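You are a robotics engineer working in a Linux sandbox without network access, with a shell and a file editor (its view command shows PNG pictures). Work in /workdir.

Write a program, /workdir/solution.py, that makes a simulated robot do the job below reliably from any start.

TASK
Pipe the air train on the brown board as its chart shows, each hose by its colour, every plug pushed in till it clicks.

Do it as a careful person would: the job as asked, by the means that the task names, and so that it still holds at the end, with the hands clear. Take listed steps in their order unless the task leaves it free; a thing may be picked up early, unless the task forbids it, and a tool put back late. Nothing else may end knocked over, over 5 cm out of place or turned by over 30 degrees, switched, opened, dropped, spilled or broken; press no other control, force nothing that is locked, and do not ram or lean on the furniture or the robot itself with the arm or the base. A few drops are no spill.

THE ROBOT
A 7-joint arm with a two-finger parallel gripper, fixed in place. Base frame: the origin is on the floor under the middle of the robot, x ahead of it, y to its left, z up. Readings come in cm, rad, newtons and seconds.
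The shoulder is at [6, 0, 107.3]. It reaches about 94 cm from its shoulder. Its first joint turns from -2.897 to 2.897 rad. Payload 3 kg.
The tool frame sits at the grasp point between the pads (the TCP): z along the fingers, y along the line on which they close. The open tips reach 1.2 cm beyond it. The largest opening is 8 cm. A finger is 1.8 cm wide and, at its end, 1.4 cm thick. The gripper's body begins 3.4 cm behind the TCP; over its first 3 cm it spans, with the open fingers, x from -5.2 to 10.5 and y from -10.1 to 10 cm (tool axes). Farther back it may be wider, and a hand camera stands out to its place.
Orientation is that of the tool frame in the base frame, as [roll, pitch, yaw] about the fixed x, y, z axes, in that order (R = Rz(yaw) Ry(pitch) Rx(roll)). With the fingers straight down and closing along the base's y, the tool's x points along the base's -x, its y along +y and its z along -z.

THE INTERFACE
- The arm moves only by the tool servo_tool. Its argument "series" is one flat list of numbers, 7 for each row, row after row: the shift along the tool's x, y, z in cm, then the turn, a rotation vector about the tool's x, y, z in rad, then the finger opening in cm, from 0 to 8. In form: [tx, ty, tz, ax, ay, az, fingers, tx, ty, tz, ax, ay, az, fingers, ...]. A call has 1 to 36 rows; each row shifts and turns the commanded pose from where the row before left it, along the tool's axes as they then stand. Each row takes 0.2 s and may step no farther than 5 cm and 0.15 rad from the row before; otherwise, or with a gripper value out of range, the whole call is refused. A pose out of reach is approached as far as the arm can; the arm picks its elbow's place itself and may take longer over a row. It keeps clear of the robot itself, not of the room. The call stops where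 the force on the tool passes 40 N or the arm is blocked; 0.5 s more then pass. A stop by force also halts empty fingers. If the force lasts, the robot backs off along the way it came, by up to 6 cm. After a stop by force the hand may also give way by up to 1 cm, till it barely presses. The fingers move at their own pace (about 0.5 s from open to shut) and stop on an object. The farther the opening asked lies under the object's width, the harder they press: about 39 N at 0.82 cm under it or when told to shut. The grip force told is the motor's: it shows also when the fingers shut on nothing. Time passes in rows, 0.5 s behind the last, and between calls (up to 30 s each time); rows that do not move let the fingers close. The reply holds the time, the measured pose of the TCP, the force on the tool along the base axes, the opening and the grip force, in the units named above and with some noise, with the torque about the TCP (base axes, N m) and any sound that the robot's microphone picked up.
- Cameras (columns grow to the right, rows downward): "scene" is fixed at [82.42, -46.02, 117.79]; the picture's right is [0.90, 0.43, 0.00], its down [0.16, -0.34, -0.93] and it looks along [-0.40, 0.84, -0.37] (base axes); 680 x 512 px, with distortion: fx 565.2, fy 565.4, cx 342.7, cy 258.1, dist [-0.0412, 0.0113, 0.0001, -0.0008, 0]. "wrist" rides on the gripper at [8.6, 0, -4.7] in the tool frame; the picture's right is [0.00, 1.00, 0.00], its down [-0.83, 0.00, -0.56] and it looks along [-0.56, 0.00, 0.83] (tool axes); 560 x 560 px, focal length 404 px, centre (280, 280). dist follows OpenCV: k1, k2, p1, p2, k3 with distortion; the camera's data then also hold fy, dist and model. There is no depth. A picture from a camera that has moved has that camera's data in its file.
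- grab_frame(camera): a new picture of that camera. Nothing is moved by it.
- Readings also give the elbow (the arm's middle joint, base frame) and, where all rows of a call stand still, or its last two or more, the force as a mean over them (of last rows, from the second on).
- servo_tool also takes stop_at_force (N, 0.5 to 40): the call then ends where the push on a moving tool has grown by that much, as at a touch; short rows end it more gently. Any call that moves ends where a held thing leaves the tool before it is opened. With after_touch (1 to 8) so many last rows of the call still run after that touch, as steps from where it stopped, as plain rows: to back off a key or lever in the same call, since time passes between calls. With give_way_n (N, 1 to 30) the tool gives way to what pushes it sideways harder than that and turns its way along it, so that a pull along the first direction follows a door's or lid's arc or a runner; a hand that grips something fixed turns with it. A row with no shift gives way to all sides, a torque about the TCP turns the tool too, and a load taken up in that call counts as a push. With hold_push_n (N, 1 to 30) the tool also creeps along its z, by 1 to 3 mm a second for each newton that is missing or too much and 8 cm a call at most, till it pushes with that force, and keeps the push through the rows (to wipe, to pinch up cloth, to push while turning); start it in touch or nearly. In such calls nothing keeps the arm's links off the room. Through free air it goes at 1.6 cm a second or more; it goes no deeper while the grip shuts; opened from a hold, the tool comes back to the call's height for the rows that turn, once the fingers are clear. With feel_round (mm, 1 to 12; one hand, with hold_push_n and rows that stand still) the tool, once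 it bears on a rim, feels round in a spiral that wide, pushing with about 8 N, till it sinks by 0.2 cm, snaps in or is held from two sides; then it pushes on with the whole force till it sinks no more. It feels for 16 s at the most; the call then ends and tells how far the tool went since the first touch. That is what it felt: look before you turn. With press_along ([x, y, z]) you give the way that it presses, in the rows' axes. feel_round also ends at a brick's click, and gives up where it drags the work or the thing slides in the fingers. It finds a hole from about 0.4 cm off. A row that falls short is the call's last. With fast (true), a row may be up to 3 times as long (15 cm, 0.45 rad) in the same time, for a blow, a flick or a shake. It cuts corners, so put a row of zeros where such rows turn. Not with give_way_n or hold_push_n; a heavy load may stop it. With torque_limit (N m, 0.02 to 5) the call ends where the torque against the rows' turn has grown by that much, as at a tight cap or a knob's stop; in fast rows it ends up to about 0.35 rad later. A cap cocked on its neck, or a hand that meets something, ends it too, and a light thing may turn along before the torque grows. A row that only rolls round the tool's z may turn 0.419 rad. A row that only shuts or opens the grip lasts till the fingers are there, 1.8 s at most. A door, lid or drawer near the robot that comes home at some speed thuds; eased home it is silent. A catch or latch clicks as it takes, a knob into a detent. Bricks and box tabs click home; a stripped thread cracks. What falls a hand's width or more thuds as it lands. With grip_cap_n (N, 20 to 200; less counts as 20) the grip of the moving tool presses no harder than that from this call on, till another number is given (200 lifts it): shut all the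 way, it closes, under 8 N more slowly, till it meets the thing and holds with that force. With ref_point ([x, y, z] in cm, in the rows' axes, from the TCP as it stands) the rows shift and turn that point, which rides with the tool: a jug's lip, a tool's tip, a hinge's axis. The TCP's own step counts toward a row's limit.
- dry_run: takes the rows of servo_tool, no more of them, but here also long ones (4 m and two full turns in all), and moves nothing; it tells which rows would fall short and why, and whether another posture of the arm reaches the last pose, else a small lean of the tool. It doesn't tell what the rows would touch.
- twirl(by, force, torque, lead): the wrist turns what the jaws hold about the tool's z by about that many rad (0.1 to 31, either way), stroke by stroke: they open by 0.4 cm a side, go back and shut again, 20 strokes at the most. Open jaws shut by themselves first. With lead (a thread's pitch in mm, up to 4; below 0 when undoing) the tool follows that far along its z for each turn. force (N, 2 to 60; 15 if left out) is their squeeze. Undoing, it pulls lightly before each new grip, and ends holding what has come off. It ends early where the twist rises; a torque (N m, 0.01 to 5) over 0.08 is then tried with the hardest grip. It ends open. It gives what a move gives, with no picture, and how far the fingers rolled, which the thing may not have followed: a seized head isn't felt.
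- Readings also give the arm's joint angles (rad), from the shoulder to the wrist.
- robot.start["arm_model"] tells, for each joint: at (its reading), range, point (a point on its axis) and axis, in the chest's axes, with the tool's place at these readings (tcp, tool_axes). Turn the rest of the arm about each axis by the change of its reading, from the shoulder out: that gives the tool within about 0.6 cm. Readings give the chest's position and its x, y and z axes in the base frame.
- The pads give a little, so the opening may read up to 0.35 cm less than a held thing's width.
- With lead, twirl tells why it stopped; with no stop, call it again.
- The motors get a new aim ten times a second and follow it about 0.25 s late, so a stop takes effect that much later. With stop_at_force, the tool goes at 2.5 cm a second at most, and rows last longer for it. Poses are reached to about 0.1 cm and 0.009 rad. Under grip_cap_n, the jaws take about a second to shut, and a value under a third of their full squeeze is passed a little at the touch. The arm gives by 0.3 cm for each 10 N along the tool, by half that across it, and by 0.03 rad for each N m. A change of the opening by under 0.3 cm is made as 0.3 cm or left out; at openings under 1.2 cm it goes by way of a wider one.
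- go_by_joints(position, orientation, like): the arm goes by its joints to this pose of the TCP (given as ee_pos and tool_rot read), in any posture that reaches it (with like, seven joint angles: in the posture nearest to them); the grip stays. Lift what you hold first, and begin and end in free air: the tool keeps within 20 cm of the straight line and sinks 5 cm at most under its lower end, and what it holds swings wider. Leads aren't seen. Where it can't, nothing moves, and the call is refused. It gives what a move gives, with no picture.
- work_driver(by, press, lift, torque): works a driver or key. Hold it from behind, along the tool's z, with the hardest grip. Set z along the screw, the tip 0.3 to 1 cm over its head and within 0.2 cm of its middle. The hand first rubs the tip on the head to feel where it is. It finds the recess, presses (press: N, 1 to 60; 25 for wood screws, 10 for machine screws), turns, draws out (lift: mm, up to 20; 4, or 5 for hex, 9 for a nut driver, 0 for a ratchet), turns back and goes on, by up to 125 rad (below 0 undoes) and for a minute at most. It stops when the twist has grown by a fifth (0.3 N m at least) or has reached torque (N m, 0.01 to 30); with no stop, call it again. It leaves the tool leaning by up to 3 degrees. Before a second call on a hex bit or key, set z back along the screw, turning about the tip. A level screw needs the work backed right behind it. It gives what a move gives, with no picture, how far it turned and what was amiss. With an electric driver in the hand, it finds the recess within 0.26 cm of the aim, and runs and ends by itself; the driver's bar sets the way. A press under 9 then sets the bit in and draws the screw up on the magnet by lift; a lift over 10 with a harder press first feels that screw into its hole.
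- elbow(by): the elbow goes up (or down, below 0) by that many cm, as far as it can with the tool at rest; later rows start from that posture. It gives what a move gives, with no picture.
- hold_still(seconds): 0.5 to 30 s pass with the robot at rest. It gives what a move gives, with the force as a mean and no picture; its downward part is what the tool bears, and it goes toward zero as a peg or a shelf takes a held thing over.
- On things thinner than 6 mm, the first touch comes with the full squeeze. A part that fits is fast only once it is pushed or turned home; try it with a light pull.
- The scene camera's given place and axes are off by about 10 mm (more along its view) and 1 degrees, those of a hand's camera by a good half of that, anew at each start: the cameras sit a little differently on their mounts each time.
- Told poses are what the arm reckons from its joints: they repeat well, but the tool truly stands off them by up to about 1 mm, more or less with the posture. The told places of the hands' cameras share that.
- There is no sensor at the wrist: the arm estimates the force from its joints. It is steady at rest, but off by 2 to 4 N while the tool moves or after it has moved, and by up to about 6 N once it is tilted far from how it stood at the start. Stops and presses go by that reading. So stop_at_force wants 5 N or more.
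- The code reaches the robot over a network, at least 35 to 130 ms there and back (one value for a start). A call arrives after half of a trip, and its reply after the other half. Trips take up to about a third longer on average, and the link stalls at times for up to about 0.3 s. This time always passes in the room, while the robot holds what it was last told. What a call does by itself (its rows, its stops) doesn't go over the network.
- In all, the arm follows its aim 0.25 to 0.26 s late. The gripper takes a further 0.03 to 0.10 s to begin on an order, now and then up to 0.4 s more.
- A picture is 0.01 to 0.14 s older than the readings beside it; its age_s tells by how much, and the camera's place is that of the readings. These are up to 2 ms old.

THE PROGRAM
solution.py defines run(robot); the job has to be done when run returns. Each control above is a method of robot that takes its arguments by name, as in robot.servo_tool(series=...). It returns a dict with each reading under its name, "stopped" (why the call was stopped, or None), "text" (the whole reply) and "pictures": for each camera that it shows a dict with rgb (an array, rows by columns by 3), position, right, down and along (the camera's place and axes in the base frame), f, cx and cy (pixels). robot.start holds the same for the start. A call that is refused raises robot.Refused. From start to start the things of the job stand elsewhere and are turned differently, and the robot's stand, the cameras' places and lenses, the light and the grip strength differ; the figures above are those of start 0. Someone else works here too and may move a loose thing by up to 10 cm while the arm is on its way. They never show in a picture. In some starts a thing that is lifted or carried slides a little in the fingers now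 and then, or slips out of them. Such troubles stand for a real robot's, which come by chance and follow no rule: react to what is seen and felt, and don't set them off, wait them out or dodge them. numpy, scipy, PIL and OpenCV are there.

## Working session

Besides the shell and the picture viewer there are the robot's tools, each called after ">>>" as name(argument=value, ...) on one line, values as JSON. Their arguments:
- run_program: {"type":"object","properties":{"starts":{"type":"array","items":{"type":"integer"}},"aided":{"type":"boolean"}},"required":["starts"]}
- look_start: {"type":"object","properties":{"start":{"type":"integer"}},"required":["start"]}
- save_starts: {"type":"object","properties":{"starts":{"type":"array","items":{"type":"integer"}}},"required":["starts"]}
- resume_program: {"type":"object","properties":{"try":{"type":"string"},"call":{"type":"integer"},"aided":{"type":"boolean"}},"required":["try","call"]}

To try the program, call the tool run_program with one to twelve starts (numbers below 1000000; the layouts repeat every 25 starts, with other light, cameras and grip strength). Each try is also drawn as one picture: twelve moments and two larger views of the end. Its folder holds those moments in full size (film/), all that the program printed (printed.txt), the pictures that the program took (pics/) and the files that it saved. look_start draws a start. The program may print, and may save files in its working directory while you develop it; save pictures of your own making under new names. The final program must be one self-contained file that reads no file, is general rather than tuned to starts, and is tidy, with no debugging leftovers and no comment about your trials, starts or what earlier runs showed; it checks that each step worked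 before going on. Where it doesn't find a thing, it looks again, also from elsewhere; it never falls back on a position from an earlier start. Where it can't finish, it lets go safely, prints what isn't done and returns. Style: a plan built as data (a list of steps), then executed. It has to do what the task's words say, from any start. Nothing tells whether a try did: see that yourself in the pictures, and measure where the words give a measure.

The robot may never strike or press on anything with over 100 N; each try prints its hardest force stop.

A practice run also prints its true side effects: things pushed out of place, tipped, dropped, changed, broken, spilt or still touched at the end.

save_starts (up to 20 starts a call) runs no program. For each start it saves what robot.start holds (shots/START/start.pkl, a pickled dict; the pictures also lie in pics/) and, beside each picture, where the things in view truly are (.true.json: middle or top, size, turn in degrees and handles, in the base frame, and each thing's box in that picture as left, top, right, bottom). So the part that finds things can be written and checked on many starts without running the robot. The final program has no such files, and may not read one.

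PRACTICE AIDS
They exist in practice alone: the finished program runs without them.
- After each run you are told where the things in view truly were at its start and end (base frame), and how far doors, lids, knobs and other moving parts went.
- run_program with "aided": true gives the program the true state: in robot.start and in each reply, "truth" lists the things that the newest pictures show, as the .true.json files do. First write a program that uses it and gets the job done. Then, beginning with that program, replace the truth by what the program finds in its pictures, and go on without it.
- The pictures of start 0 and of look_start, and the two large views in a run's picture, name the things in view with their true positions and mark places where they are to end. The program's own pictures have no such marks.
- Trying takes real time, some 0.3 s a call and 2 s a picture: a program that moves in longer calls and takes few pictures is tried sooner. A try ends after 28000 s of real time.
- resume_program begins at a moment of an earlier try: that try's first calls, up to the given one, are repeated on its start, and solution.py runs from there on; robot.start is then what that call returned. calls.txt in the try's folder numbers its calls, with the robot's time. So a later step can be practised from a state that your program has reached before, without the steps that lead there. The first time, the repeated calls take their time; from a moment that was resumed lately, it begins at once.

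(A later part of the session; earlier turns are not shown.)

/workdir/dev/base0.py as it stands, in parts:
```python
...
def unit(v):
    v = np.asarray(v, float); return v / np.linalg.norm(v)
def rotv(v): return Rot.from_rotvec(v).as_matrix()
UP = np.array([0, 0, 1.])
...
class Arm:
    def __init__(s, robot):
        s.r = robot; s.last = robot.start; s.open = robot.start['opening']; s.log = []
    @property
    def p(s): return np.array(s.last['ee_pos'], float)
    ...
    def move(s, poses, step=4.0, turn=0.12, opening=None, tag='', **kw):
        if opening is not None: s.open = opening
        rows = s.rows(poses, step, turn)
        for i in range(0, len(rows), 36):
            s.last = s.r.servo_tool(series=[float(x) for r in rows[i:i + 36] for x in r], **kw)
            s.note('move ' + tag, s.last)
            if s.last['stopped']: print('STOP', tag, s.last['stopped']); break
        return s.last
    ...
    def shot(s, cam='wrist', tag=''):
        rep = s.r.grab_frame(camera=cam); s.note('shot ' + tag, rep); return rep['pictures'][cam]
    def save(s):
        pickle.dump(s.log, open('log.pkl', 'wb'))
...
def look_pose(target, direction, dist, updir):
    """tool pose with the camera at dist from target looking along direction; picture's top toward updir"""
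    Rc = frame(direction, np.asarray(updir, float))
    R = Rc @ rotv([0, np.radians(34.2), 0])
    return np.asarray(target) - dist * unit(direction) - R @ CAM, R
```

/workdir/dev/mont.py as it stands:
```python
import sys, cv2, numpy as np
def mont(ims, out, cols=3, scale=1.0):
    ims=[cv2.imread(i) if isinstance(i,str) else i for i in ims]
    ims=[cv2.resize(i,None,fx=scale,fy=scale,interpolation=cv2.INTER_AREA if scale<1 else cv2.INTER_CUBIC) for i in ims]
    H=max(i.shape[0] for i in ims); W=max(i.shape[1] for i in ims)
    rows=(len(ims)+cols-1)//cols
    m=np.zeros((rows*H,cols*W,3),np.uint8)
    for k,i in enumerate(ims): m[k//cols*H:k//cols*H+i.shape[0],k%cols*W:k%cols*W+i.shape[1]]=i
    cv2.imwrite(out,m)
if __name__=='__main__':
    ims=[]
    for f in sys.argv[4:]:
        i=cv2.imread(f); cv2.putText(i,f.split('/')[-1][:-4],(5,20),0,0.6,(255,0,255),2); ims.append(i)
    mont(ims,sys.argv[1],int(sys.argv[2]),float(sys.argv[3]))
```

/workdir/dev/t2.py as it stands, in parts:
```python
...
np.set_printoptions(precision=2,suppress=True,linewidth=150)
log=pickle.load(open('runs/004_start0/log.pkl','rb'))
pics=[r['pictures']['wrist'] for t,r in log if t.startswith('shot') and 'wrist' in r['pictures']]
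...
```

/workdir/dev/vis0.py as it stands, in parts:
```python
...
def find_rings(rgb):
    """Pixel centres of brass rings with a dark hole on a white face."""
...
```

View /workdir/tmp/m.png

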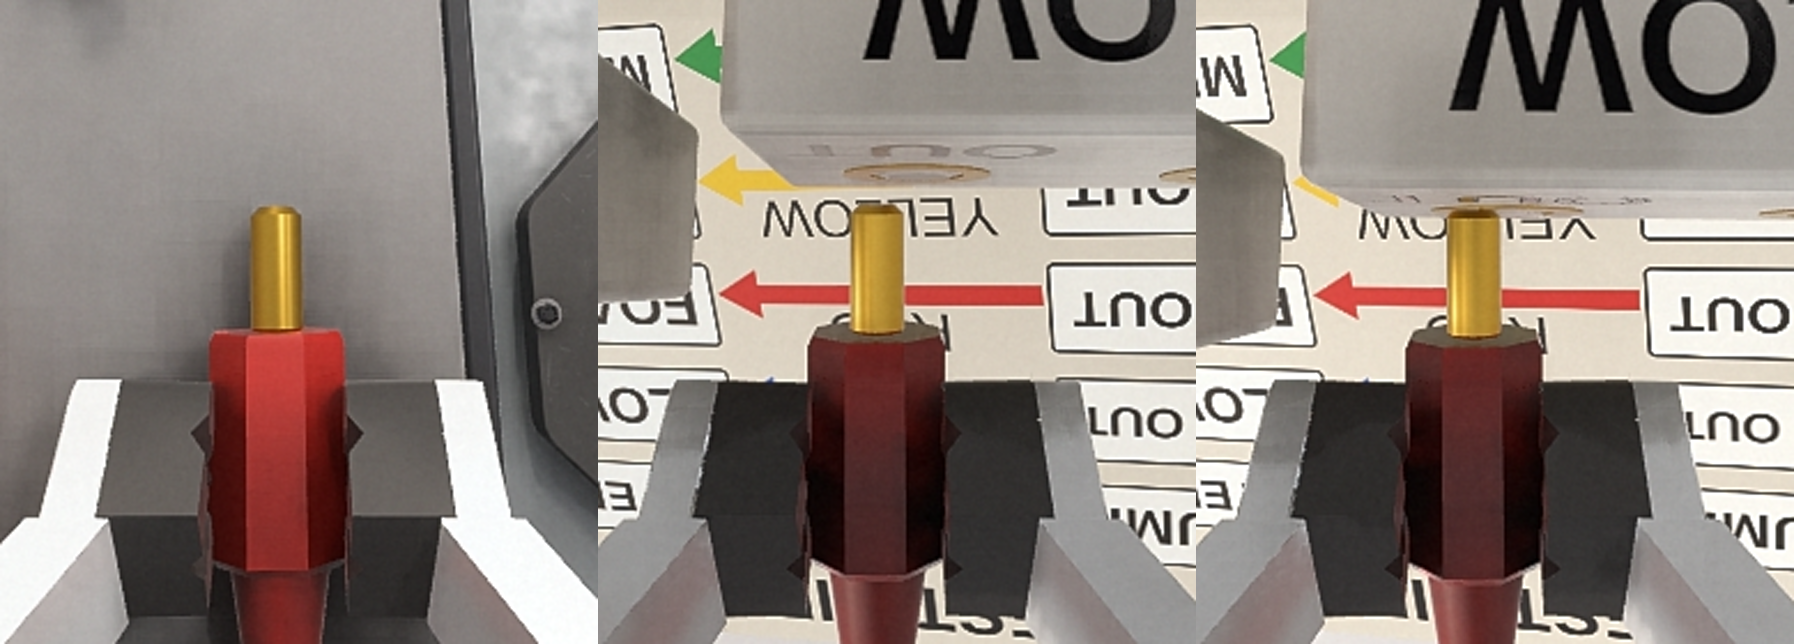

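```bash
cd /workdir; cat > dev/e5.py <<'EOF'
SOCK = np.array([[0, 0, 9.7], [3.8, 0, 9.7], [8.6, 0, 11.2], [12.4, 0, 11.2], [17.2, 0, 9.2], [21, 0, 9.2], [25.8, 0, 11.2], [29.6, 0, 11.2], [36.3, 0, 9.2]])
def rays(p, uv):
    R = np.column_stack([p['right'], p['down'], p['along']])
    return np.c_[(uv[:, :2] - [p['cx'], p['cy']]) / p['f'], np.ones(len(uv))] @ R.T
def match_board(p):
    r = find_rings(p['rgb'])
    if len(r) < 4: return None
    d = rays(p, r); C = p['position']
    G = C[:2] + d[:, None, :2] * ((74 + SOCK[:, 2] - C[2]) / d[:, None, 2])[..., None]
    best = None
    for i in range(len(r)):
        for j in range(len(r)):
            for a in range(9):
                for b in range(a + 2, 9):
                    v = G[j, b] - G[i, a]; L = SOCK[b, 0] - SOCK[a, 0]; k = np.linalg.norm(v) / L
                    if i == j or abs(k - 1) > 0.07: continue
                    u = v / (k * L); o = G[i, a] - u * SOCK[a, 0] * k
                    if (o - [6, 0]) @ [-u[1], u[0]] < 0: continue
                    e = np.linalg.norm(G - (o + k * SOCK[:, :1] * u), axis=2).min(1)
                    sc = np.exp(-(e / 0.3) ** 2).sum()
                    if best is None or sc > best[0]: best = (sc, o + (k - 1) * 18 * u, u)
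    return best
def run(robot):
    a = Arm(robot)
    sc = robot.start['pictures']['scene']
    t = sc['position'] + sc['along'] * (80 - sc['position'][2]) / sc['along'][2]
    az0 = np.arctan2(t[1], t[0] - 6)
    print('look-at', t, az0)
    for daz in (0, -0.5, 0.5):
        rad = np.array([np.cos(az0 + daz), np.sin(az0 + daz), 0])
        a.move([look_pose(np.array([6, 0, 84]) + 57 * rad, 0.35 * rad - UP, 38, -rad)])
        m = match_board(a.shot(tag='find')); print(m)
        if m and m[0] > 5.5: break
    o = np.r_[m[1], 74]; u = np.r_[m[2], 0]; n = np.array([-u[1], u[0], 0])
    def P(s, d, z): return o + s * u + d * n + z * UP
    for s, d, z, yaw, el, dist in [(18, -3, 10, 0, 80, 34), (6, 0, 10, -50, 65, 24), (30, 0, 10, 50, 65, 24), (18, 0, 10, 0, 55, 30), (24, 0, 10, -60, 85, 27), (12, 0, 10, 60, 85, 27),
                                   (-12, -10, 0, 0, 70, 40), (8, -12, 0, 0, 85, 38), (30, -12, 0, 0, 85, 38), (52, -5, 0, -30, 65, 42), (55, -8, 0, 0, 55, 40)]:
        h = rotv(UP * np.radians(yaw)) @ n
        r = a.move([look_pose(P(s, d, z), np.cos(np.radians(el)) * h - np.sin(np.radians(el)) * UP, dist, -h)])
        a.shot(tag='board' if z else 'table')
    a.save()
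EOF
cat dev/base0.py dev/kin0.py dev/vis0.py dev/e5.py > solution.py
```

```text
(no output)
```

>>> run_program(starts=[0,1,2,3], aided=true)

```text
start 0: the program ran to its end; ended at 29 s after 24 calls; force stops 0; side effects: none; picture: runs/008_start0/film.png
truly, at the start (base frame, cm): blue air hose middle [80.5, 24.2, 74.5]; blue hose plug middle [71.1, 16.7, 74.8], turned 25.0 degrees; blue hose plug middle [69.5, 22.2, 74.7], turned -93.0 degrees; red air hose middle [25.3, 37.2, 74.4]; red hose plug middle [35.7, 31.5, 74.7], turned 43.0 degrees; red hose plug middle [32.0, 28.3, 74.7], turned 42.0 degrees; yellow air hose middle [50.7, 21.1, 74.4]; yellow hose plug middle [39.4, 24.6, 74.7], turned -125.0 degrees; yellow hose plug middle [42.4, 28.4, 74.7], turned -127.0 degrees; green air hose middle [73.0, 17.6, 75.2]; green hose plug middle [72.5, 6.1, 74.8], turned -1.0 degrees; green hose plug middle [68.9, 8.0, 74.9], turned -17.0 degrees; black air hose middle [23.8, 64.0, 76.9]; black hose plug middle [12.1, 59.5, 74.7], turned -55.0 degrees
truly, at the end (base frame, cm): blue air hose middle [80.5, 24.2, 74.5]; blue hose plug middle [71.1, 16.7, 74.8], turned 25.0 degrees; blue hose plug middle [69.5, 22.2, 74.7], turned -93.0 degrees; red air hose middle [25.3, 37.2, 74.4]; red hose plug middle [35.7, 31.5, 74.7], turned 43.0 degrees; red hose plug middle [32.0, 28.3, 74.7], turned 42.0 degrees; yellow air hose middle [50.7, 21.1, 74.4]; yellow hose plug middle [39.4, 24.6, 74.7], turned -125.0 degrees; yellow hose plug middle [42.4, 28.4, 74.7], turned -127.0 degrees; green air hose middle [73.0, 17.6, 75.2]; green hose plug middle [72.5, 6.1, 74.8], turned -1.0 degrees; green hose plug middle [68.9, 8.0, 74.9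], turned -17.0 degrees; black air hose middle [23.8, 64.0, 76.9]; black hose plug middle [12.1, 59.5, 74.7], turned -55.0 degrees
look-at [41.82471759 39.15487897 80.        ] 0.8297832281209871
(np.float64(8.959148322434054), array([35.39611828, 50.46107758]), array([ 0.70580759, -0.70840359]))

start 1: the program ran to its end; ended at 29 s after 24 calls; force stops 0; side effects: none; picture: runs/008_start1/film.png
truly, at the start (base frame, cm): blue air hose middle [69.4, 10.8, 74.4]; blue hose plug middle [61.3, 1.9, 74.7], turned -63.0 degrees; blue hose plug middle [59.4, 6.4, 74.7], turned -59.0 degrees; red air hose middle [20.3, 52.0, 74.4]; red hose plug middle [24.9, 41.9, 74.7], turned 30.0 degrees; yellow air hose middle [45.7, 27.4, 74.4]; yellow hose plug middle [34.9, 30.9, 74.7], turned -118.0 degrees; yellow hose plug middle [37.3, 35.1, 74.7], turned -129.0 degrees; green air hose middle [71.6, 14.2, 74.9]; green hose plug middle [69.9, 2.1, 74.8], turned 69.0 degrees; green hose plug middle [64.1, 5.9, 74.8], turned 61.0 degrees; black air hose middle [21.0, 64.0, 76.9]; black hose plug middle [7.5, 59.9, 74.7], turned -56.0 degrees
truly, at the end (base frame, cm): blue air hose middle [69.4, 10.8, 74.4]; blue hose plug middle [61.3, 1.9, 74.7], turned -63.0 degrees; blue hose plug middle [59.4, 6.4, 74.7], turned -59.0 degrees; red air hose middle [20.3, 52.0, 74.4]; red hose plug middle [29.2, 44.2, 74.7], turned 31.0 degrees; red hose plug middle [24.9, 41.9, 74.7], turned 30.0 degrees; yellow air hose middle [45.7, 27.4, 74.4]; yellow hose plug middle [34.9, 30.9, 74.7], turned -118.0 degrees; yellow hose plug middle [37.3, 35.1, 74.7], turned -129.0 degrees; green air hose middle [71.6, 14.2, 74.9]; green hose plug middle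 [69.9, 2.1, 74.8], turned 69.0 degrees; green hose plug middle [64.1, 5.9, 74.8], turned 61.0 degrees; black air hose middle [21.0, 64.0, 76.9]; black hose plug middle [7.5, 59.9, 74.7], turned -56.0 degrees
look-at [40.17482743 32.26098746 80.        ] 0.7565987752843785
(np.float64(8.97567072296183), array([34.89896834, 50.08516238]), array([ 0.70764564, -0.70656751]))

start 2: the program ran to its end; ended at 29 s after 24 calls; force stops 0; side effects: none; picture: runs/008_start2/film.png
truly, at the start (base frame, cm): blue air hose middle [84.5, 12.9, 74.4]; blue hose plug middle [74.7, 6.1, 74.7], turned -93.0 degrees; blue hose plug middle [73.5, 10.9, 74.7], turned -73.0 degrees; red air hose middle [29.4, 37.3, 74.4]; red hose plug middle [39.1, 30.6, 74.7], turned 37.0 degrees; red hose plug middle [35.1, 27.8, 74.7], turned 36.0 degrees; yellow air hose middle [52.2, 18.8, 74.4]; yellow hose plug middle [40.6, 21.1, 74.7], turned -120.0 degrees; yellow hose plug middle [43.2, 25.2, 74.7], turned -121.0 degrees; green air hose middle [73.9, 7.6, 75.2]; green hose plug middle [69.1, -1.9, 74.7], turned -41.0 degrees; green hose plug middle [65.0, 0.5, 74.7], turned -28.0 degrees; black air hose middle [29.3, 58.9, 77.0]; black hose plug middle [15.4, 59.0, 74.7], turned -58.0 degrees
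truly, at the end (base frame, cm): blue air hose middle [84.5, 12.9, 74.4]; blue hose plug middle [74.7, 6.1, 74.7], turned -93.0 degrees; blue hose plug middle [73.5, 10.9, 74.7], turned -73.0 degrees; red air hose middle [29.4, 37.3, 74.4]; red hose plug middle [39.1, 30.6, 74.7], turned 37.0 degrees; red hose plug middle [35.1, 27.8, 74.7], turned 36.0 degrees; yellow air hose middle [52.2, 18.8, 74.4]; yellow hose plug middle [40.6, 21.1, 74.7], turned -120.0 degrees; yellow hose plug middle [43.2, 25.2, 74.7], turned -121.0 degrees; green air hose middle [73.9, 7.6, 75.2]; green hose plug middle [69.1, -1.9, 74.7], turned -41.0 degrees; green hose plug middle [65.0, 0.5, 74.7], turned -28.0 degrees; black air hose middle [29.3, 58.9, 77.0]; black hose plug middle [15.4, 59.0, 74.7], turned -58.0 degrees
look-at [48.46264082 27.45138625 80.        ] 0.5738990179516033
(np.float64(8.93253595582357), array([42.03576994, 43.3335035 ]), array([ 0.70292964, -0.71125939]))

start 3: the program ran to its end; ended at 30 s after 24 calls; force stops 0; side effects: none; picture: runs/008_start3/film.png
truly, at the start (base frame, cm): blue air hose middle [65.6, 38.8, 74.4]; blue hose plug middle [62.1, 27.5, 74.7], turned -35.0 degrees; blue hose plug middle [58.3, 30.4, 74.7], turned -37.0 degrees; red air hose middle [14.6, 56.4, 74.4]; red hose plug middle [25.5, 51.7, 74.7], turned 49.0 degrees; red hose plug middle [22.2, 48.2, 74.7], turned 48.0 degrees; yellow air hose middle [41.3, 31.8, 74.4]; yellow hose plug middle [31.4, 38.4, 74.7], turned -142.0 degrees; yellow hose plug middle [35.4, 41.2, 74.7], turned -143.0 degrees; green air hose middle [65.7, 25.7, 74.4]; green hose plug middle [59.7, 15.5, 74.7], turned -49.0 degrees; green hose plug middle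 [56.6, 19.3, 74.7], turned -50.0 degrees; black air hose middle [14.8, 77.1, 76.9]; black hose plug middle [2.7, 70.7, 74.7], turned -57.0 degrees
truly, at the end (base frame, cm): blue air hose middle [65.6, 38.8, 74.4]; blue hose plug middle [62.1, 27.5, 74.7], turned -35.0 degrees; blue hose plug middle [58.3, 30.4, 74.7], turned -37.0 degrees; red hose plug middle [25.5, 51.7, 74.7], turned 49.0 degrees; yellow air hose middle [41.3, 31.8, 74.4]; yellow hose plug middle [35.4, 41.2, 74.7], turned -143.0 degrees; green air hose middle [65.7, 25.7, 74.4]; green hose plug middle [59.7, 15.5, 74.7], turned -49.0 degrees; green hose plug middle [56.6, 19.3, 74.7], turned -50.0 degrees; black air hose middle [14.8, 77.1, 76.9]
look-at [38.52463148 45.09127454 80.        ] 0.9459133315464188
(np.float64(7.8942131715143935), array([28.68389945, 64.8972595 ]), array([ 0.71084525, -0.70334844]))
```

>>> run_program(starts=[4,6,8,10,12,13,14], aided=true)

```text
start 4: the program ran to its end; ended at 32 s after 24 calls; force stops 0; side effects: none; picture: runs/009_start4/film.png
truly, at the start (base frame, cm): blue air hose middle [66.5, 9.2, 74.6]; blue hose plug middle [56.6, 2.5, 74.8], turned -49.0 degrees; blue hose plug middle [55.7, 7.5, 74.8], turned -68.0 degrees; red air hose middle [21.4, 43.4, 74.4]; red hose plug middle [28.2, 33.5, 74.7], turned 5.0 degrees; red hose plug middle [23.4, 32.7, 74.7], turned 10.0 degrees; yellow air hose middle [44.5, 21.1, 74.4]; yellow hose plug middle [33.5, 25.2, 74.7], turned -129.0 degrees; yellow hose plug middle [36.5, 29.0, 74.7], turned -133.0 degrees; green air hose middle [70.6, 2.4, 75.0]; green hose plug middle [68.4, -8.6, 75.0], turned 154.0 degrees; green hose plug middle [66.6, -7.6, 74.8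], turned 159.0 degrees; black air hose middle [18.2, 59.2, 76.9]; black hose plug middle [5.2, 53.3, 74.7], turned -68.0 degrees
truly, at the end (base frame, cm): blue air hose middle [66.5, 9.2, 74.6]; blue hose plug middle [56.6, 2.5, 74.8], turned -49.0 degrees; blue hose plug middle [55.7, 7.5, 74.8], turned -68.0 degrees; red air hose middle [21.4, 43.4, 74.4]; red hose plug middle [28.2, 33.5, 74.7], turned 5.0 degrees; red hose plug middle [23.4, 32.7, 74.7], turned 10.0 degrees; yellow air hose middle [44.5, 21.1, 74.4]; green air hose middle [70.6, 2.4, 75.0]; green hose plug middle [68.4, -8.6, 75.0], turned 154.0 degrees; green hose plug middle [66.6, -7.6, 74.8], turned 159.0 degrees; black air hose middle [18.2, 59.2, 76.9]; black hose plug middle [5.2, 53.3, 74.7], turned -68.0 degrees
look-at [41.59662338 22.71051948 80.        ] 0.567890539923506
(np.float64(7.9172146857649786), array([30.9730307 , 46.26766258]), array([ 0.71444523, -0.69969137]))

start 6: the program ran to its end; ended at 31 s after 24 calls; force stops 0; side effects: none; picture: runs/009_start6/film.png
truly, at the start (base frame, cm): blue air hose middle [75.1, 15.5, 74.4]; blue hose plug middle [72.6, 4.6, 74.8], turned -95.0 degrees; blue hose plug middle [68.2, 6.4, 74.8], turned -101.0 degrees; red air hose middle [31.5, 33.8, 74.4]; red hose plug middle [40.8, 26.4, 74.7], turned 34.0 degrees; red hose plug middle [36.6, 23.9, 74.7], turned 32.0 degrees; yellow air hose middle [62.5, 7.6, 74.4]; yellow hose plug middle [53.1, 13.1, 74.7], turned -122.0 degrees; yellow hose plug middle [56.0, 17.1, 74.7], turned 116.0 degrees; green air hose middle [79.1, 7.6, 74.4]; green hose plug middle [80.1, -4.2, 74.7], turned -14.0 degrees; green hose plug middle [75.4, -2.8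, 74.7], turned -13.0 degrees; black air hose middle [30.1, 56.8, 76.9]; black hose plug middle [18.0, 52.1, 74.7], turned -56.0 degrees
truly, at the end (base frame, cm): blue air hose middle [75.1, 15.5, 74.4]; blue hose plug middle [72.6, 4.6, 74.8], turned -95.0 degrees; blue hose plug middle [68.2, 6.4, 74.8], turned -101.0 degrees; red air hose middle [31.5, 33.8, 74.4]; red hose plug middle [40.8, 26.4, 74.7], turned 34.0 degrees; red hose plug middle [36.6, 23.9, 74.7], turned 32.0 degrees; yellow air hose middle [62.5, 7.6, 74.4]; yellow hose plug middle [53.1, 13.1, 74.7], turned -122.0 degrees; yellow hose plug middle [56.0, 17.1, 74.7], turned 116.0 degrees; green air hose middle [79.1, 7.6, 74.4]; green hose plug middle [80.1, -4.2, 74.7], turned -14.0 degrees; green hose plug middle [75.4, -2.8, 74.7], turned -13.0 degrees; black air hose middle [30.1, 56.8, 76.9]; black hose plug middle [18.0, 52.1, 74.7], turned -56.0 degrees
look-at [52.07146657 31.29038127 80.        ] 0.5966092252618367
(np.float64(8.892368697399371), array([41.62998793, 43.6317254 ]), array([ 0.70797166, -0.70624084]))

start 8: the program crashed; ended at 0 s after 1 calls; force stops 0; side effects: none; picture: runs/009_start8/film.png
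truly, at the start (base frame, cm): blue air hose middle [60.2, 15.4, 74.5]; blue hose plug middle [48.4, 14.6, 74.8], turned 12.0 degrees; blue hose plug middle [50.0, 12.1, 74.8], turned 5.0 degrees; red air hose middle [20.0, 43.9, 74.4]; red hose plug middle [30.8, 39.1, 74.7], turned 48.0 degrees; red hose plug middle [27.4, 35.6, 74.7], turned 47.0 degrees; yellow air hose middle [47.5, 23.6, 74.4]; yellow hose plug middle [37.7, 30.3, 74.7], turned -143.0 degrees; yellow hose plug middle [41.6, 33.1, 74.7], turned -144.0 degrees; green air hose middle [70.1, 11.8, 74.4]; green hose plug middle [67.6, 0.5, 74.7], turned -32.0 degrees; green hose plug middle [65.8, 1.9, 74.7], turned -20.0 degrees; black air hose middle [21.4, 64.3, 76.9]; black hose plug middle [7.1, 61.5, 74.7], turned -65.0 degrees
truly, at the end (base frame, cm): blue air hose middle [60.2, 15.4, 74.5]; blue hose plug middle [48.4, 14.6, 74.8], turned 12.0 degrees; blue hose plug middle [50.0, 12.1, 74.8], turned 5.0 degrees; red air hose middle [20.0, 43.9, 74.4]; red hose plug middle [30.8, 39.1, 74.7], turned 48.0 degrees; red hose plug middle [27.4, 35.6, 74.7], turned 47.0 degrees; yellow air hose middle [47.5, 23.6, 74.4]; yellow hose plug middle [37.7, 30.3, 74.7], turned -143.0 degrees; yellow hose plug middle [41.6, 33.1, 74.7], turned -144.0 degrees; green air hose middle [70.1, 11.8, 74.4]; green hose plug middle [67.6, 0.5, 74.7], turned -32.0 degrees; green hose plug middle [65.8, 1.9, 74.7], turned -20.0 degrees; black air hose middle [21.4, 64.3, 76.9]; black hose plug middle [7.1, 61.5, 74.7], turned -65.0 degrees
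look-at [46.19464164 31.2116041  80.        ] 0.6602537368299974
Traceback (most recent call last):
  File "solution.py", line 152, in run
    a.move([look_pose(np.array([6, 0, 84]) + 57 * rad, 0.35 * rad - UP, 38, -rad)])
    ~~~~~~^^^^^^^^^^^^^^^^^^^^^^^^^^^^^^^^^^^^^^^^^^^^^^^^^^^^^^^^^^^^^^^^^^^^^^^^^
  File "solution.py", line 37, in move
    s.last = s.r.servo_tool(series=[float(x) for r in rows[i:i + 36] for x in r], **kw)
             ~~~~~~~~~~~~~~^^^^^^^^^^^^^^^^^^^^^^^^^^^^^^^^^^^^^^^^^^^^^^^^^^^^^^^^^^^^
Refused: 8.01 is not a number from 0 to 8

start 10: the program ran to its end; ended at 27 s after 24 calls; force stops 0; side effects: none; picture: runs/009_start10/film.png
truly, at the start (base frame, cm): blue air hose middle [69.2, 18.7, 74.4]; blue hose plug middle [61.9, 9.4, 74.7], turned -57.0 degrees; blue hose plug middle [59.4, 13.6, 74.8], turned -158.0 degrees; red air hose middle [21.3, 40.1, 74.4]; red hose plug middle [31.3, 33.8, 74.7], turned 40.0 degrees; red hose plug middle [27.4, 30.8, 74.7], turned 39.0 degrees; yellow air hose middle [51.2, 14.7, 74.4]; yellow hose plug middle [40.7, 17.6, 74.7], turned -108.0 degrees; yellow hose plug middle [42.5, 22.2, 74.7], turned -149.0 degrees; green air hose middle [66.5, 7.6, 74.4]; green hose plug middle [61.5, -3.2, 74.7], turned -44.0 degrees; green hose plug middle [58.1, 0.3, 74.7], turned -45.0 degrees; black air hose middle [18.7, 60.8, 76.9]; black hose plug middle [4.9, 57.9, 74.7], turned -66.0 degrees; air train chart middle [55.4, 58.9, 87.3], turned -46.0 degrees
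truly, at the end (base frame, cm): blue air hose middle [69.2, 18.7, 74.4]; blue hose plug middle [61.9, 9.4, 74.7], turned -57.0 degrees; blue hose plug middle [59.4, 13.6, 74.8], turned -158.0 degrees; red air hose middle [21.3, 40.1, 74.4]; red hose plug middle [31.3, 33.8, 74.7], turned 40.0 degrees; red hose plug middle [27.4, 30.8, 74.7], turned 39.0 degrees; yellow air hose middle [51.2, 14.7, 74.4]; yellow hose plug middle [40.7, 17.6, 74.7], turned -108.0 degrees; yellow hose plug middle [42.5, 22.2, 74.7], turned -149.0 degrees; green air hose middle [66.5, 7.6, 74.4]; green hose plug middle [61.5, -3.2, 74.7], turned -44.0 degrees; green hose plug middle [58.1, 0.3, 74.7], turned -45.0 degrees; black air hose middle [18.7, 60.8, 76.9]; black hose plug middle [4.9, 57.9, 74.7], turned -66.0 degrees
look-at [39.26726262 27.61942007 80.        ] 0.692902946816999
(np.float64(8.905869666866042), array([32.57275097, 46.85943696]), array([ 0.7034662 , -0.71072871]))

start 12: the program ran to its end; ended at 27 s after 24 calls; force stops 0; side effects: none; picture: runs/009_start12/film.png
truly, at the start (base frame, cm): blue air hose middle [79.8, 28.2, 74.6]; blue hose plug middle [80.1, 17.0, 75.5], turned 110.0 degrees; blue hose plug middle [74.0, 19.2, 74.9], turned 51.0 degrees; red air hose middle [35.3, 47.5, 74.4]; red hose plug middle [44.7, 40.3, 74.7], turned 34.0 degrees; red hose plug middle [40.6, 37.7, 74.7], turned 33.0 degrees; yellow air hose middle [64.3, 21.2, 74.4]; yellow hose plug middle [54.1, 27.3, 74.7], turned -140.0 degrees; yellow hose plug middle [57.9, 30.3, 74.7], turned -140.0 degrees; green air hose middle [82.3, 15.8, 74.4]; green hose plug middle [83.2, 4.2, 74.7], turned -12.0 degrees; green hose plug middle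 [78.2, 5.2, 74.7], turned -24.0 degrees; black air hose middle [33.6, 67.8, 76.9]; black hose plug middle [21.1, 63.9, 74.7], turned -59.0 degrees
truly, at the end (base frame, cm): blue air hose middle [79.8, 28.2, 74.6]; blue hose plug middle [80.1, 17.0, 75.5], turned 110.0 degrees; blue hose plug middle [74.0, 19.2, 74.9], turned 51.0 degrees; yellow air hose middle [64.3, 21.2, 74.4]; green air hose middle [82.3, 15.8, 74.4]; green hose plug middle [83.2, 4.2, 74.7], turned -12.0 degrees; green hose plug middle [78.2, 5.2, 74.7], turned -24.0 degrees; black air hose middle [33.6, 67.8, 76.9]
look-at [50.87499183 36.42474687 80.        ] 0.6818306686808852
(np.float64(7.987989550306729), array([46.55899186, 53.97809079]), array([ 0.7081051 , -0.70610706]))

start 13: the program ran to its end; ended at 28 s after 24 calls; force stops 0; side effects: none; picture: runs/009_start13/film.png
truly, at the start (base frame, cm): blue air hose middle [76.6, -33.8, 74.5]; blue hose plug middle [64.5, -35.0, 74.8], turned -7.0 degrees; blue hose plug middle [66.6, -28.5, 74.7], turned -78.0 degrees; red air hose middle [54.6, 14.9, 74.4]; red hose plug middle [57.4, 3.4, 74.7], turned -4.0 degrees; red hose plug middle [52.6, 4.0, 74.7], turned -5.0 degrees; yellow air hose middle [50.3, -14.5, 74.4]; yellow hose plug middle [47.7, -2.9, 74.7], turned 174.0 degrees; yellow hose plug middle [52.6, -3.6, 74.7], turned 173.0 degrees; green air hose middle [65.2, -35.0, 74.4]; green hose plug middle [56.0, -42.3, 74.7], turned -75.0 degrees; green hose plug middle [54.4, -37.7, 74.7], turned -71.0 degrees; black air hose middle [66.0, 35.2, 76.9]; black hose plug middle [54.2, 43.3, 74.7], turned -109.0 degrees
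truly, at the end (base frame, cm): blue air hose middle [76.6, -33.8, 74.5]; blue hose plug middle [64.5, -35.0, 74.8], turned -7.0 degrees; blue hose plug middle [66.6, -28.5, 74.7], turned -78.0 degrees; red air hose middle [54.6, 14.9, 74.4]; red hose plug middle [57.4, 3.4, 74.7], turned -4.0 degrees; red hose plug middle [52.6, 4.0, 74.7], turned -5.0 degrees; yellow air hose middle [50.3, -14.5, 74.4]; yellow hose plug middle [47.7, -2.9, 74.7], turned 174.0 degrees; yellow hose plug middle [52.6, -3.6, 74.7], turned 173.0 degrees; green air hose middle [65.2, -35.0, 74.4]; green hose plug middle [56.0, -42.3, 74.7], turned -75.0 degrees; green hose plug middle [54.4, -37.7, 74.7], turned -71.0 degrees; black air hose middle [66.0, 35.2, 76.9]; black hose plug middle [54.2, 43.3, 74.7], turned -109.0 degrees
look-at [51.62923615  0.89382673 80.        ] 0.01958639902922013
(np.float64(8.997177159809903), array([65.9629436, 16.166274 ]), array([ 0.00239066, -0.99999714]))

start 14: the program crashed; ended at 0 s after 1 calls; force stops 0; side effects: none; picture: runs/009_start14/film.png
truly, at the start (base frame, cm): blue air hose middle [67.8, 23.3, 74.7]; blue hose plug middle [62.4, 12.7, 74.8], turned 142.0 degrees; blue hose plug middle [58.8, 16.7, 74.8], turned 139.0 degrees; red air hose middle [20.7, 40.4, 74.4]; red hose plug middle [32.0, 36.7, 74.7], turned 54.0 degrees; red hose plug middle [28.9, 32.9, 74.7], turned 53.0 degrees; yellow air hose middle [45.5, 24.3, 74.4]; yellow hose plug middle [34.5, 28.8, 74.7], turned -130.0 degrees; yellow hose plug middle [37.8, 32.3, 74.7], turned -131.0 degrees; green air hose middle [75.9, 27.9, 74.5]; green hose plug middle [77.6, 15.9, 74.7], turned -16.0 degrees; green hose plug middle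 [70.9, 17.8, 74.8], turned 77.0 degrees; black air hose middle [18.2, 66.6, 76.9]; black hose plug middle [6.4, 60.3, 74.7], turned -53.0 degrees
truly, at the end (base frame, cm): blue air hose middle [67.8, 23.3, 74.7]; blue hose plug middle [62.4, 12.7, 74.8], turned 142.0 degrees; blue hose plug middle [58.8, 16.7, 74.8], turned 139.0 degrees; red air hose middle [20.7, 40.4, 74.4]; red hose plug middle [32.0, 36.7, 74.7], turned 54.0 degrees; red hose plug middle [28.9, 32.9, 74.7], turned 53.0 degrees; yellow air hose middle [45.5, 24.3, 74.4]; yellow hose plug middle [34.5, 28.8, 74.7], turned -130.0 degrees; yellow hose plug middle [37.8, 32.3, 74.7], turned -131.0 degrees; green air hose middle [75.9, 27.9, 74.5]; green hose plug middle [77.6, 15.9, 74.7], turned -16.0 degrees; green hose plug middle [70.9, 17.8, 74.8], turned 77.0 degrees; black air hose middle [18.2, 66.6, 76.9]; black hose plug middle [6.4, 60.3, 74.7], turned -53.0 degrees
look-at [38.12499872 42.4781165  80.        ] 0.923293378519761
Traceback (most recent call last):
  File "solution.py", line 152, in run
    a.move([look_pose(np.array([6, 0, 84]) + 57 * rad, 0.35 * rad - UP, 38, -rad)])
    ~~~~~~^^^^^^^^^^^^^^^^^^^^^^^^^^^^^^^^^^^^^^^^^^^^^^^^^^^^^^^^^^^^^^^^^^^^^^^^^
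  File "solution.py", line 37, in move
    s.last = s.r.servo_tool(series=[float(x) for r in rows[i:i + 36] for x in r], **kw)
             ~~~~~~~~~~~~~~^^^^^^^^^^^^^^^^^^^^^^^^^^^^^^^^^^^^^^^^^^^^^^^^^^^^^^^^^^^^
Refused: 8.01 is not a number from 0 to 8
```

```bash
cd /workdir; cat > dev/t7.py <<'EOF'
import glob,sys
for f in ('base0','vis0','e5'): exec(open(f'dev/{f}.py').read())
from mont import mont
np.set_printoptions(precision=2,suppress=True,linewidth=170)
def cam(p,x):
    R=np.column_stack([p['right'],p['down'],p['along']])
    return p['position']+R@x[:3], R@Rot.from_rotvec(x[3:6]).as_matrix()
out={}; ims=[]
for d in sorted(glob.glob('runs/00[89]_start*'),key=lambda d:int(d.split('start')[1])):
    log=pickle.load(open(d+'/log.pkl','rb'))
    pics=[r['pictures']['wrist'] for t,r in log if t.startswith('shot')]
    m=match_board(pics[0]); o=np.r_[m[1],74]; u=np.r_[m[2],0]
    P0=o+SOCK[:,:1]*u+SOCK[:,2:]*UP; obs=[]
    for i,p in enumerate(pics):
        r=find_rings(p['rgb'])
        for rr,dd in zip(r,rays(p,r)):
            e=np.linalg.norm(np.cross(P0-p['position'],unit(dd)),axis=1)
            if e.min()<1.8: obs.append((i,e.argmin(),*rr))
    def res(x):
        P=x[6:].reshape(-1,3); o=[]; cams=[cam(p,x) for p in pics]
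        for i,k,u,v,s in obs:
            C,R=cams[i]; c=R.T@(P[k]-C); f=pics[i]['f']
            o+= [280+f*c[0]/c[2]-u,280+f*c[1]/c[2]-v]
        return np.r_[o,x[:3]/0.5*0.3,x[3:6]/0.01*0.3]
    s=least_squares(res,np.r_[np.zeros(6),P0.ravel()],loss='soft_l1',f_scale=0.5)
    P=s.x[6:].reshape(-1,3); u=P[-1]-P[0]; u[2]=0; u=unit(u); n=np.array([-u[1],u[0],0])
    print(d[-7:],len(obs),s.x[:3],np.degrees(s.x[3:6]),'rms %.2f'%np.std(s.fun[:-6]),'o',P[0,:2],'ang %.1f'%np.degrees(np.arctan2(u[1],u[0])),'dist %.1f s0 %.1f'%((P[0]-[6,0,0])@n,-(P[0]-[6,0,0])@u))
    print('   s',((P-P[0])@u)[1:],'z',P[:,2]-74-SOCK[:,2], 'dmax %.2f'%np.abs((P-P[0])@n).max())
    o=np.r_[P[0,:2],74]; out[d]=(s.x[:6],o,u)
    # orthophoto of the table plane
    S,D=np.meshgrid(np.arange(-40,80,0.2),np.arange(30,-35,-0.2)); W=o+S[...,None]*u+D[...,None]*n
    acc=np.zeros(S.shape+(3,),np.uint8); bw=np.zeros(S.shape)
    for p in pics:
        C,R=cam(p,s.x); c=(W-C)@R; uv=(c[...,:2]/c[...,2:]*p['f']+279.5).astype(np.float32)
        ok=(c[...,2]>0)&(uv.min(-1)>0)&(uv.max(-1)<559)&~((uv[...,1]>395)&(np.abs(uv[...,0]-280)>130))
        w=ok*(C[2]-74)/np.linalg.norm(W-C,axis=-1); im=cv2.remap(p['rgb'],uv[...,0],uv[...,1],cv2.INTER_LINEAR)
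        acc[w>bw]=im[w>bw]; bw=np.maximum(w,bw)
    acc=np.ascontiguousarray(acc[...,::-1]); acc[::50,::5]=(255,0,255); acc[::5,::50]=(255,0,255); cv2.putText(acc,d[-7:],(5,20),0,0.6,(255,255,0),2); ims.append(acc)
pickle.dump(out,open('tmp/cals.pkl','wb')); mont(ims,'tmp/m.png',3,1)
EOF
cd dev; cd ..; PYTHONPATH=dev python3 dev/t7.py
```

```text
Traceback (most recent call last):
  File "/workdir/dev/t7.py", line 2, in <module>
    for f in ('base0','vis0','e5'): exec(open(f'dev/{f}.py').read())
                                    ~~~~^^^^^^^^^^^^^^^^^^^^^^^^^^^^
  File "<string>", line 1, in <module>
ModuleNotFoundError: No module named 'cv2'
```

View /workdir/tmp/m.png

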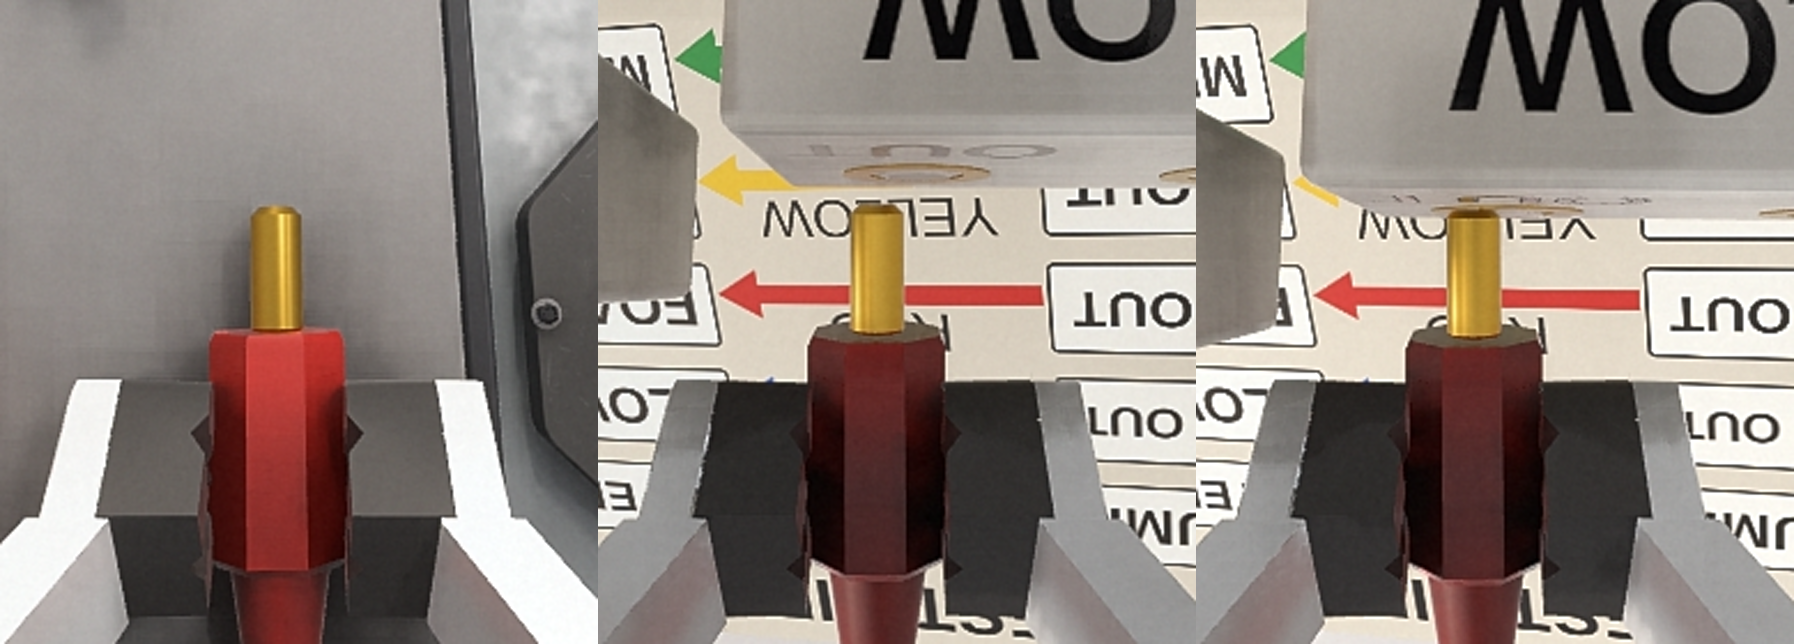

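```bash
cd /workdir; echo $PYTHONPATH; sed -i 's/^import glob,sys/import glob,sys; sys.path.insert(0,"dev")/; s#glob.glob(.runs/00\[89\]_start\*.)#[f[:-8] for f in glob.glob("runs/00[89]_start*/log.pkl")]#' dev/t7.py; sed -i "s/s.open = robot.start\['opening'\]/s.open = 8.0/" dev/base0.py; python3 dev/t7.py
```

```text
_start0 65 [ 0.2   0.2  -0.69] [ 0.46  0.   -0.08] rms 0.21 o [35.21 50.42] ang -45.0 dist 56.3 s0 15.0
   s [ 3.8   8.6  12.41 17.22 21.03 25.84 29.65 36.35] z [-0.04 -0.05 -0.05 -0.05 -0.08 -0.09 -0.1  -0.1  -0.08] dmax 0.01
_start1 65 [0.27 0.6  0.61] [ 0.36 -0.17  0.01] rms 0.17 o [35.09 50.53] ang -45.0 dist 56.3 s0 15.1
   s [ 3.81  8.61 12.41 17.2  21.02 25.81 29.61 36.32] z [-0.08 -0.07 -0.06 -0.07 -0.08 -0.08 -0.08 -0.07 -0.1 ] dmax 0.01
_start2 65 [-0.37  0.3  -0.2 ] [-0.14  0.49 -0.39] rms 0.52 o [42.32 43.5 ] ang -44.9 dist 56.4 s0 5.0
   s [ 3.82  8.64 12.45 17.25 21.07 25.86 29.67 36.42] z [-0.02 -0.04  0.01  0.04  0.05  0.01  0.01 -0.   -0.02] dmax 0.04
_start3 65 [-0.06 -0.46  0.93] [0.13 0.53 0.3 ] rms 0.29 o [28.14 64.56] ang -45.0 dist 61.3 s0 30.0
   s [ 3.8   8.6  12.4  17.19 21.   25.8  29.6  36.3 ] z [-0.11 -0.12 -0.13 -0.13 -0.12 -0.12 -0.12 -0.13 -0.14] dmax 0.01
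_start4 65 [0.04 0.54 0.82] [-0.32  0.23  0.7 ] rms 0.25 o [31.81 47.11] ang -45.1 dist 51.5 s0 15.1
   s [ 3.82  8.64 12.44 17.25 21.07 25.87 29.67 36.37] z [-0.07 -0.06 -0.05 -0.06 -0.06 -0.05 -0.03 -0.   -0.  ] dmax 0.00
_start6 64 [-0.12  0.22 -0.76] [-0.12 -0.49  0.07] rms 0.16 o [42.24 43.39] ang -45.0 dist 56.3 s0 5.0
   s [ 3.8   8.59 12.39 17.18 21.   25.79 29.59 36.29] z [-0.06 -0.06 -0.06 -0.06 -0.08 -0.09 -0.1  -0.1  -0.1 ] dmax 0.00
start10 65 [ 0.39 -0.23 -0.3 ] [ 0.35  0.51 -0.29] rms 0.24 o [31.65 47.05] ang -44.9 dist 51.4 s0 15.0
   s [ 3.81  8.61 12.41 17.21 21.03 25.82 29.63 36.34] z [-0.09 -0.09 -0.08 -0.09 -0.1  -0.12 -0.12 -0.12 -0.14] dmax 0.01
start12 66 [ 0.48 -0.2   0.33] [ 0.31 -0.18  0.14] rms 0.59 o [45.73 54.03] ang -45.0 dist 66.3 s0 10.1
   s [ 3.81  8.64 12.46 17.26 21.09 25.89 29.7  36.39] z [0.04 0.05 0.08 0.05 0.04 0.03 0.04 0.04 0.02] dmax 0.01
start13 66 [-0.09 -0.2  -0.07] [ 0.47 -0.14 -0.07] rms 0.79 o [65.51 15.89] ang -89.9 dist 59.5 s0 15.8
   s [ 3.81  8.6  12.41 17.23 21.05 25.85 29.66 36.39] z [0.08 0.1  0.15 0.13 0.07 0.05 0.13 0.15 0.1 ] dmax 0.02
```

View /workdir/tmp/m.png

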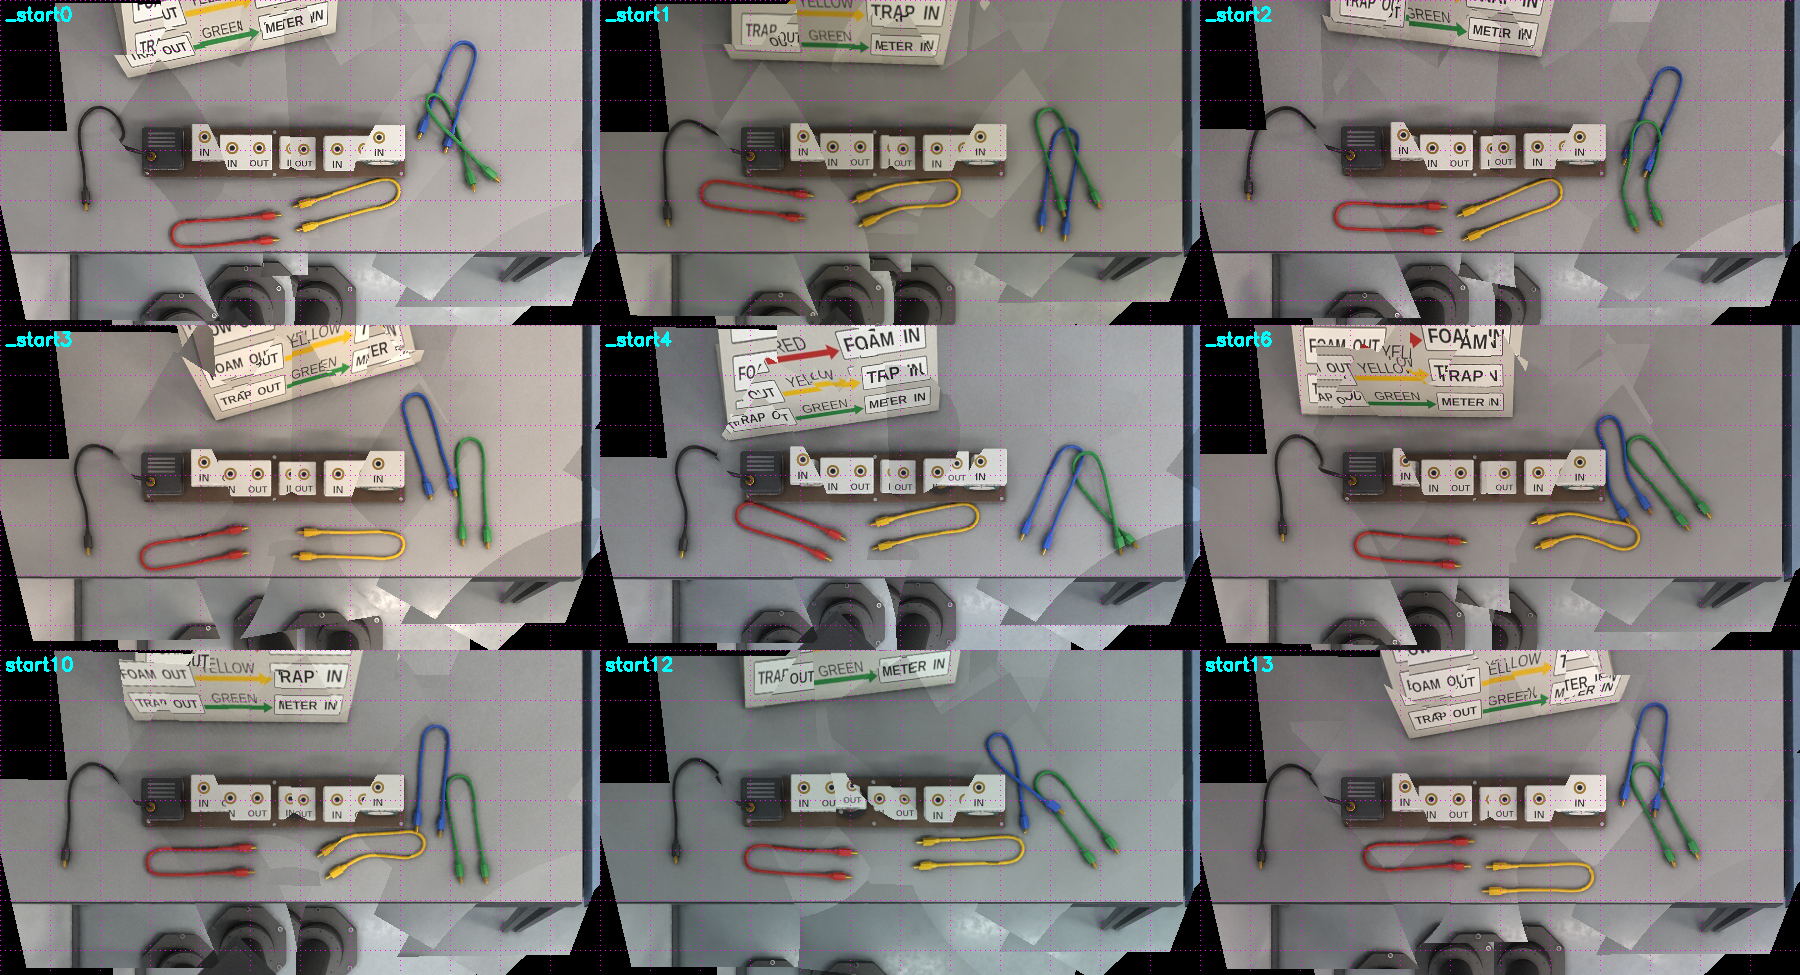

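```bash
cd /workdir
cat > dev/t8.py <<'EOF'
import glob,sys; sys.path.insert(0,'dev')
for f in ('base0','vis0','e5'): exec(open(f'dev/{f}.py').read())
from mont import mont
cals=pickle.load(open('tmp/cals.pkl','rb')); x,o,u=cals['runs/008_start0']; n=np.array([-u[1],u[0],0])
def cam(p):
    R=np.column_stack([p['right'],p['down'],p['along']])
    return p['position']+R@x[:3], R@Rot.from_rotvec(x[3:6]).as_matrix()
B=[(-11.5,41,-5.5,4.5,0,0.8),(-10.6,-4.2,-3.6,2.6,0.8,5.6),(33.1,39.5,-3.3,1.8,0.8,7)]
for c,h in ((1.9,9.65),(10.5,11.15),(19.1,9.15),(27.7,11.15)): B.append((c-3.6,c+3.6,-3.2,1.6,h-2.2,h))
B.append((33,39.6,-3.2,1.6,7,9.15))
def draw(p,k=2):
    im=cv2.resize(p['rgb'][...,::-1],None,fx=k,fy=k,interpolation=cv2.INTER_CUBIC); C,R=cam(p)
    for b in B:
        V=np.array([o+b[i]*u+b[2+j]*n+b[4+l]*UP for i in (0,1) for j in (0,1) for l in (0,1)]); c=(V-C)@R
        if c[:,2].min()<1: continue
        uv=((c[:,:2]/c[:,2:]*p['f']+280)*k).astype(int)
        for i in range(8):
            for j in (1,2,4):
                if not i&j: cv2.line(im,tuple(uv[i]),tuple(uv[i|j]),(255,0,255),1)
    return im
L=lambda d:[r['pictures']['wrist'] for t,r in pickle.load(open(d+'/log.pkl','rb')) if t.startswith('shot') and 'wrist' in r['pictures']]
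a=L('runs/004_start0'); b=L('runs/006_start0'); c=L('runs/008_start0')
mont([draw(a[0])[460:800,100:1000],draw(a[4])[440:780,200:1100],draw(b[3])[200:700,150:1050],draw(c[3])[300:800,100:1000]],'tmp/m.png',2,1)
EOF
python3 dev/t8.py
```

```text
(no output)
```

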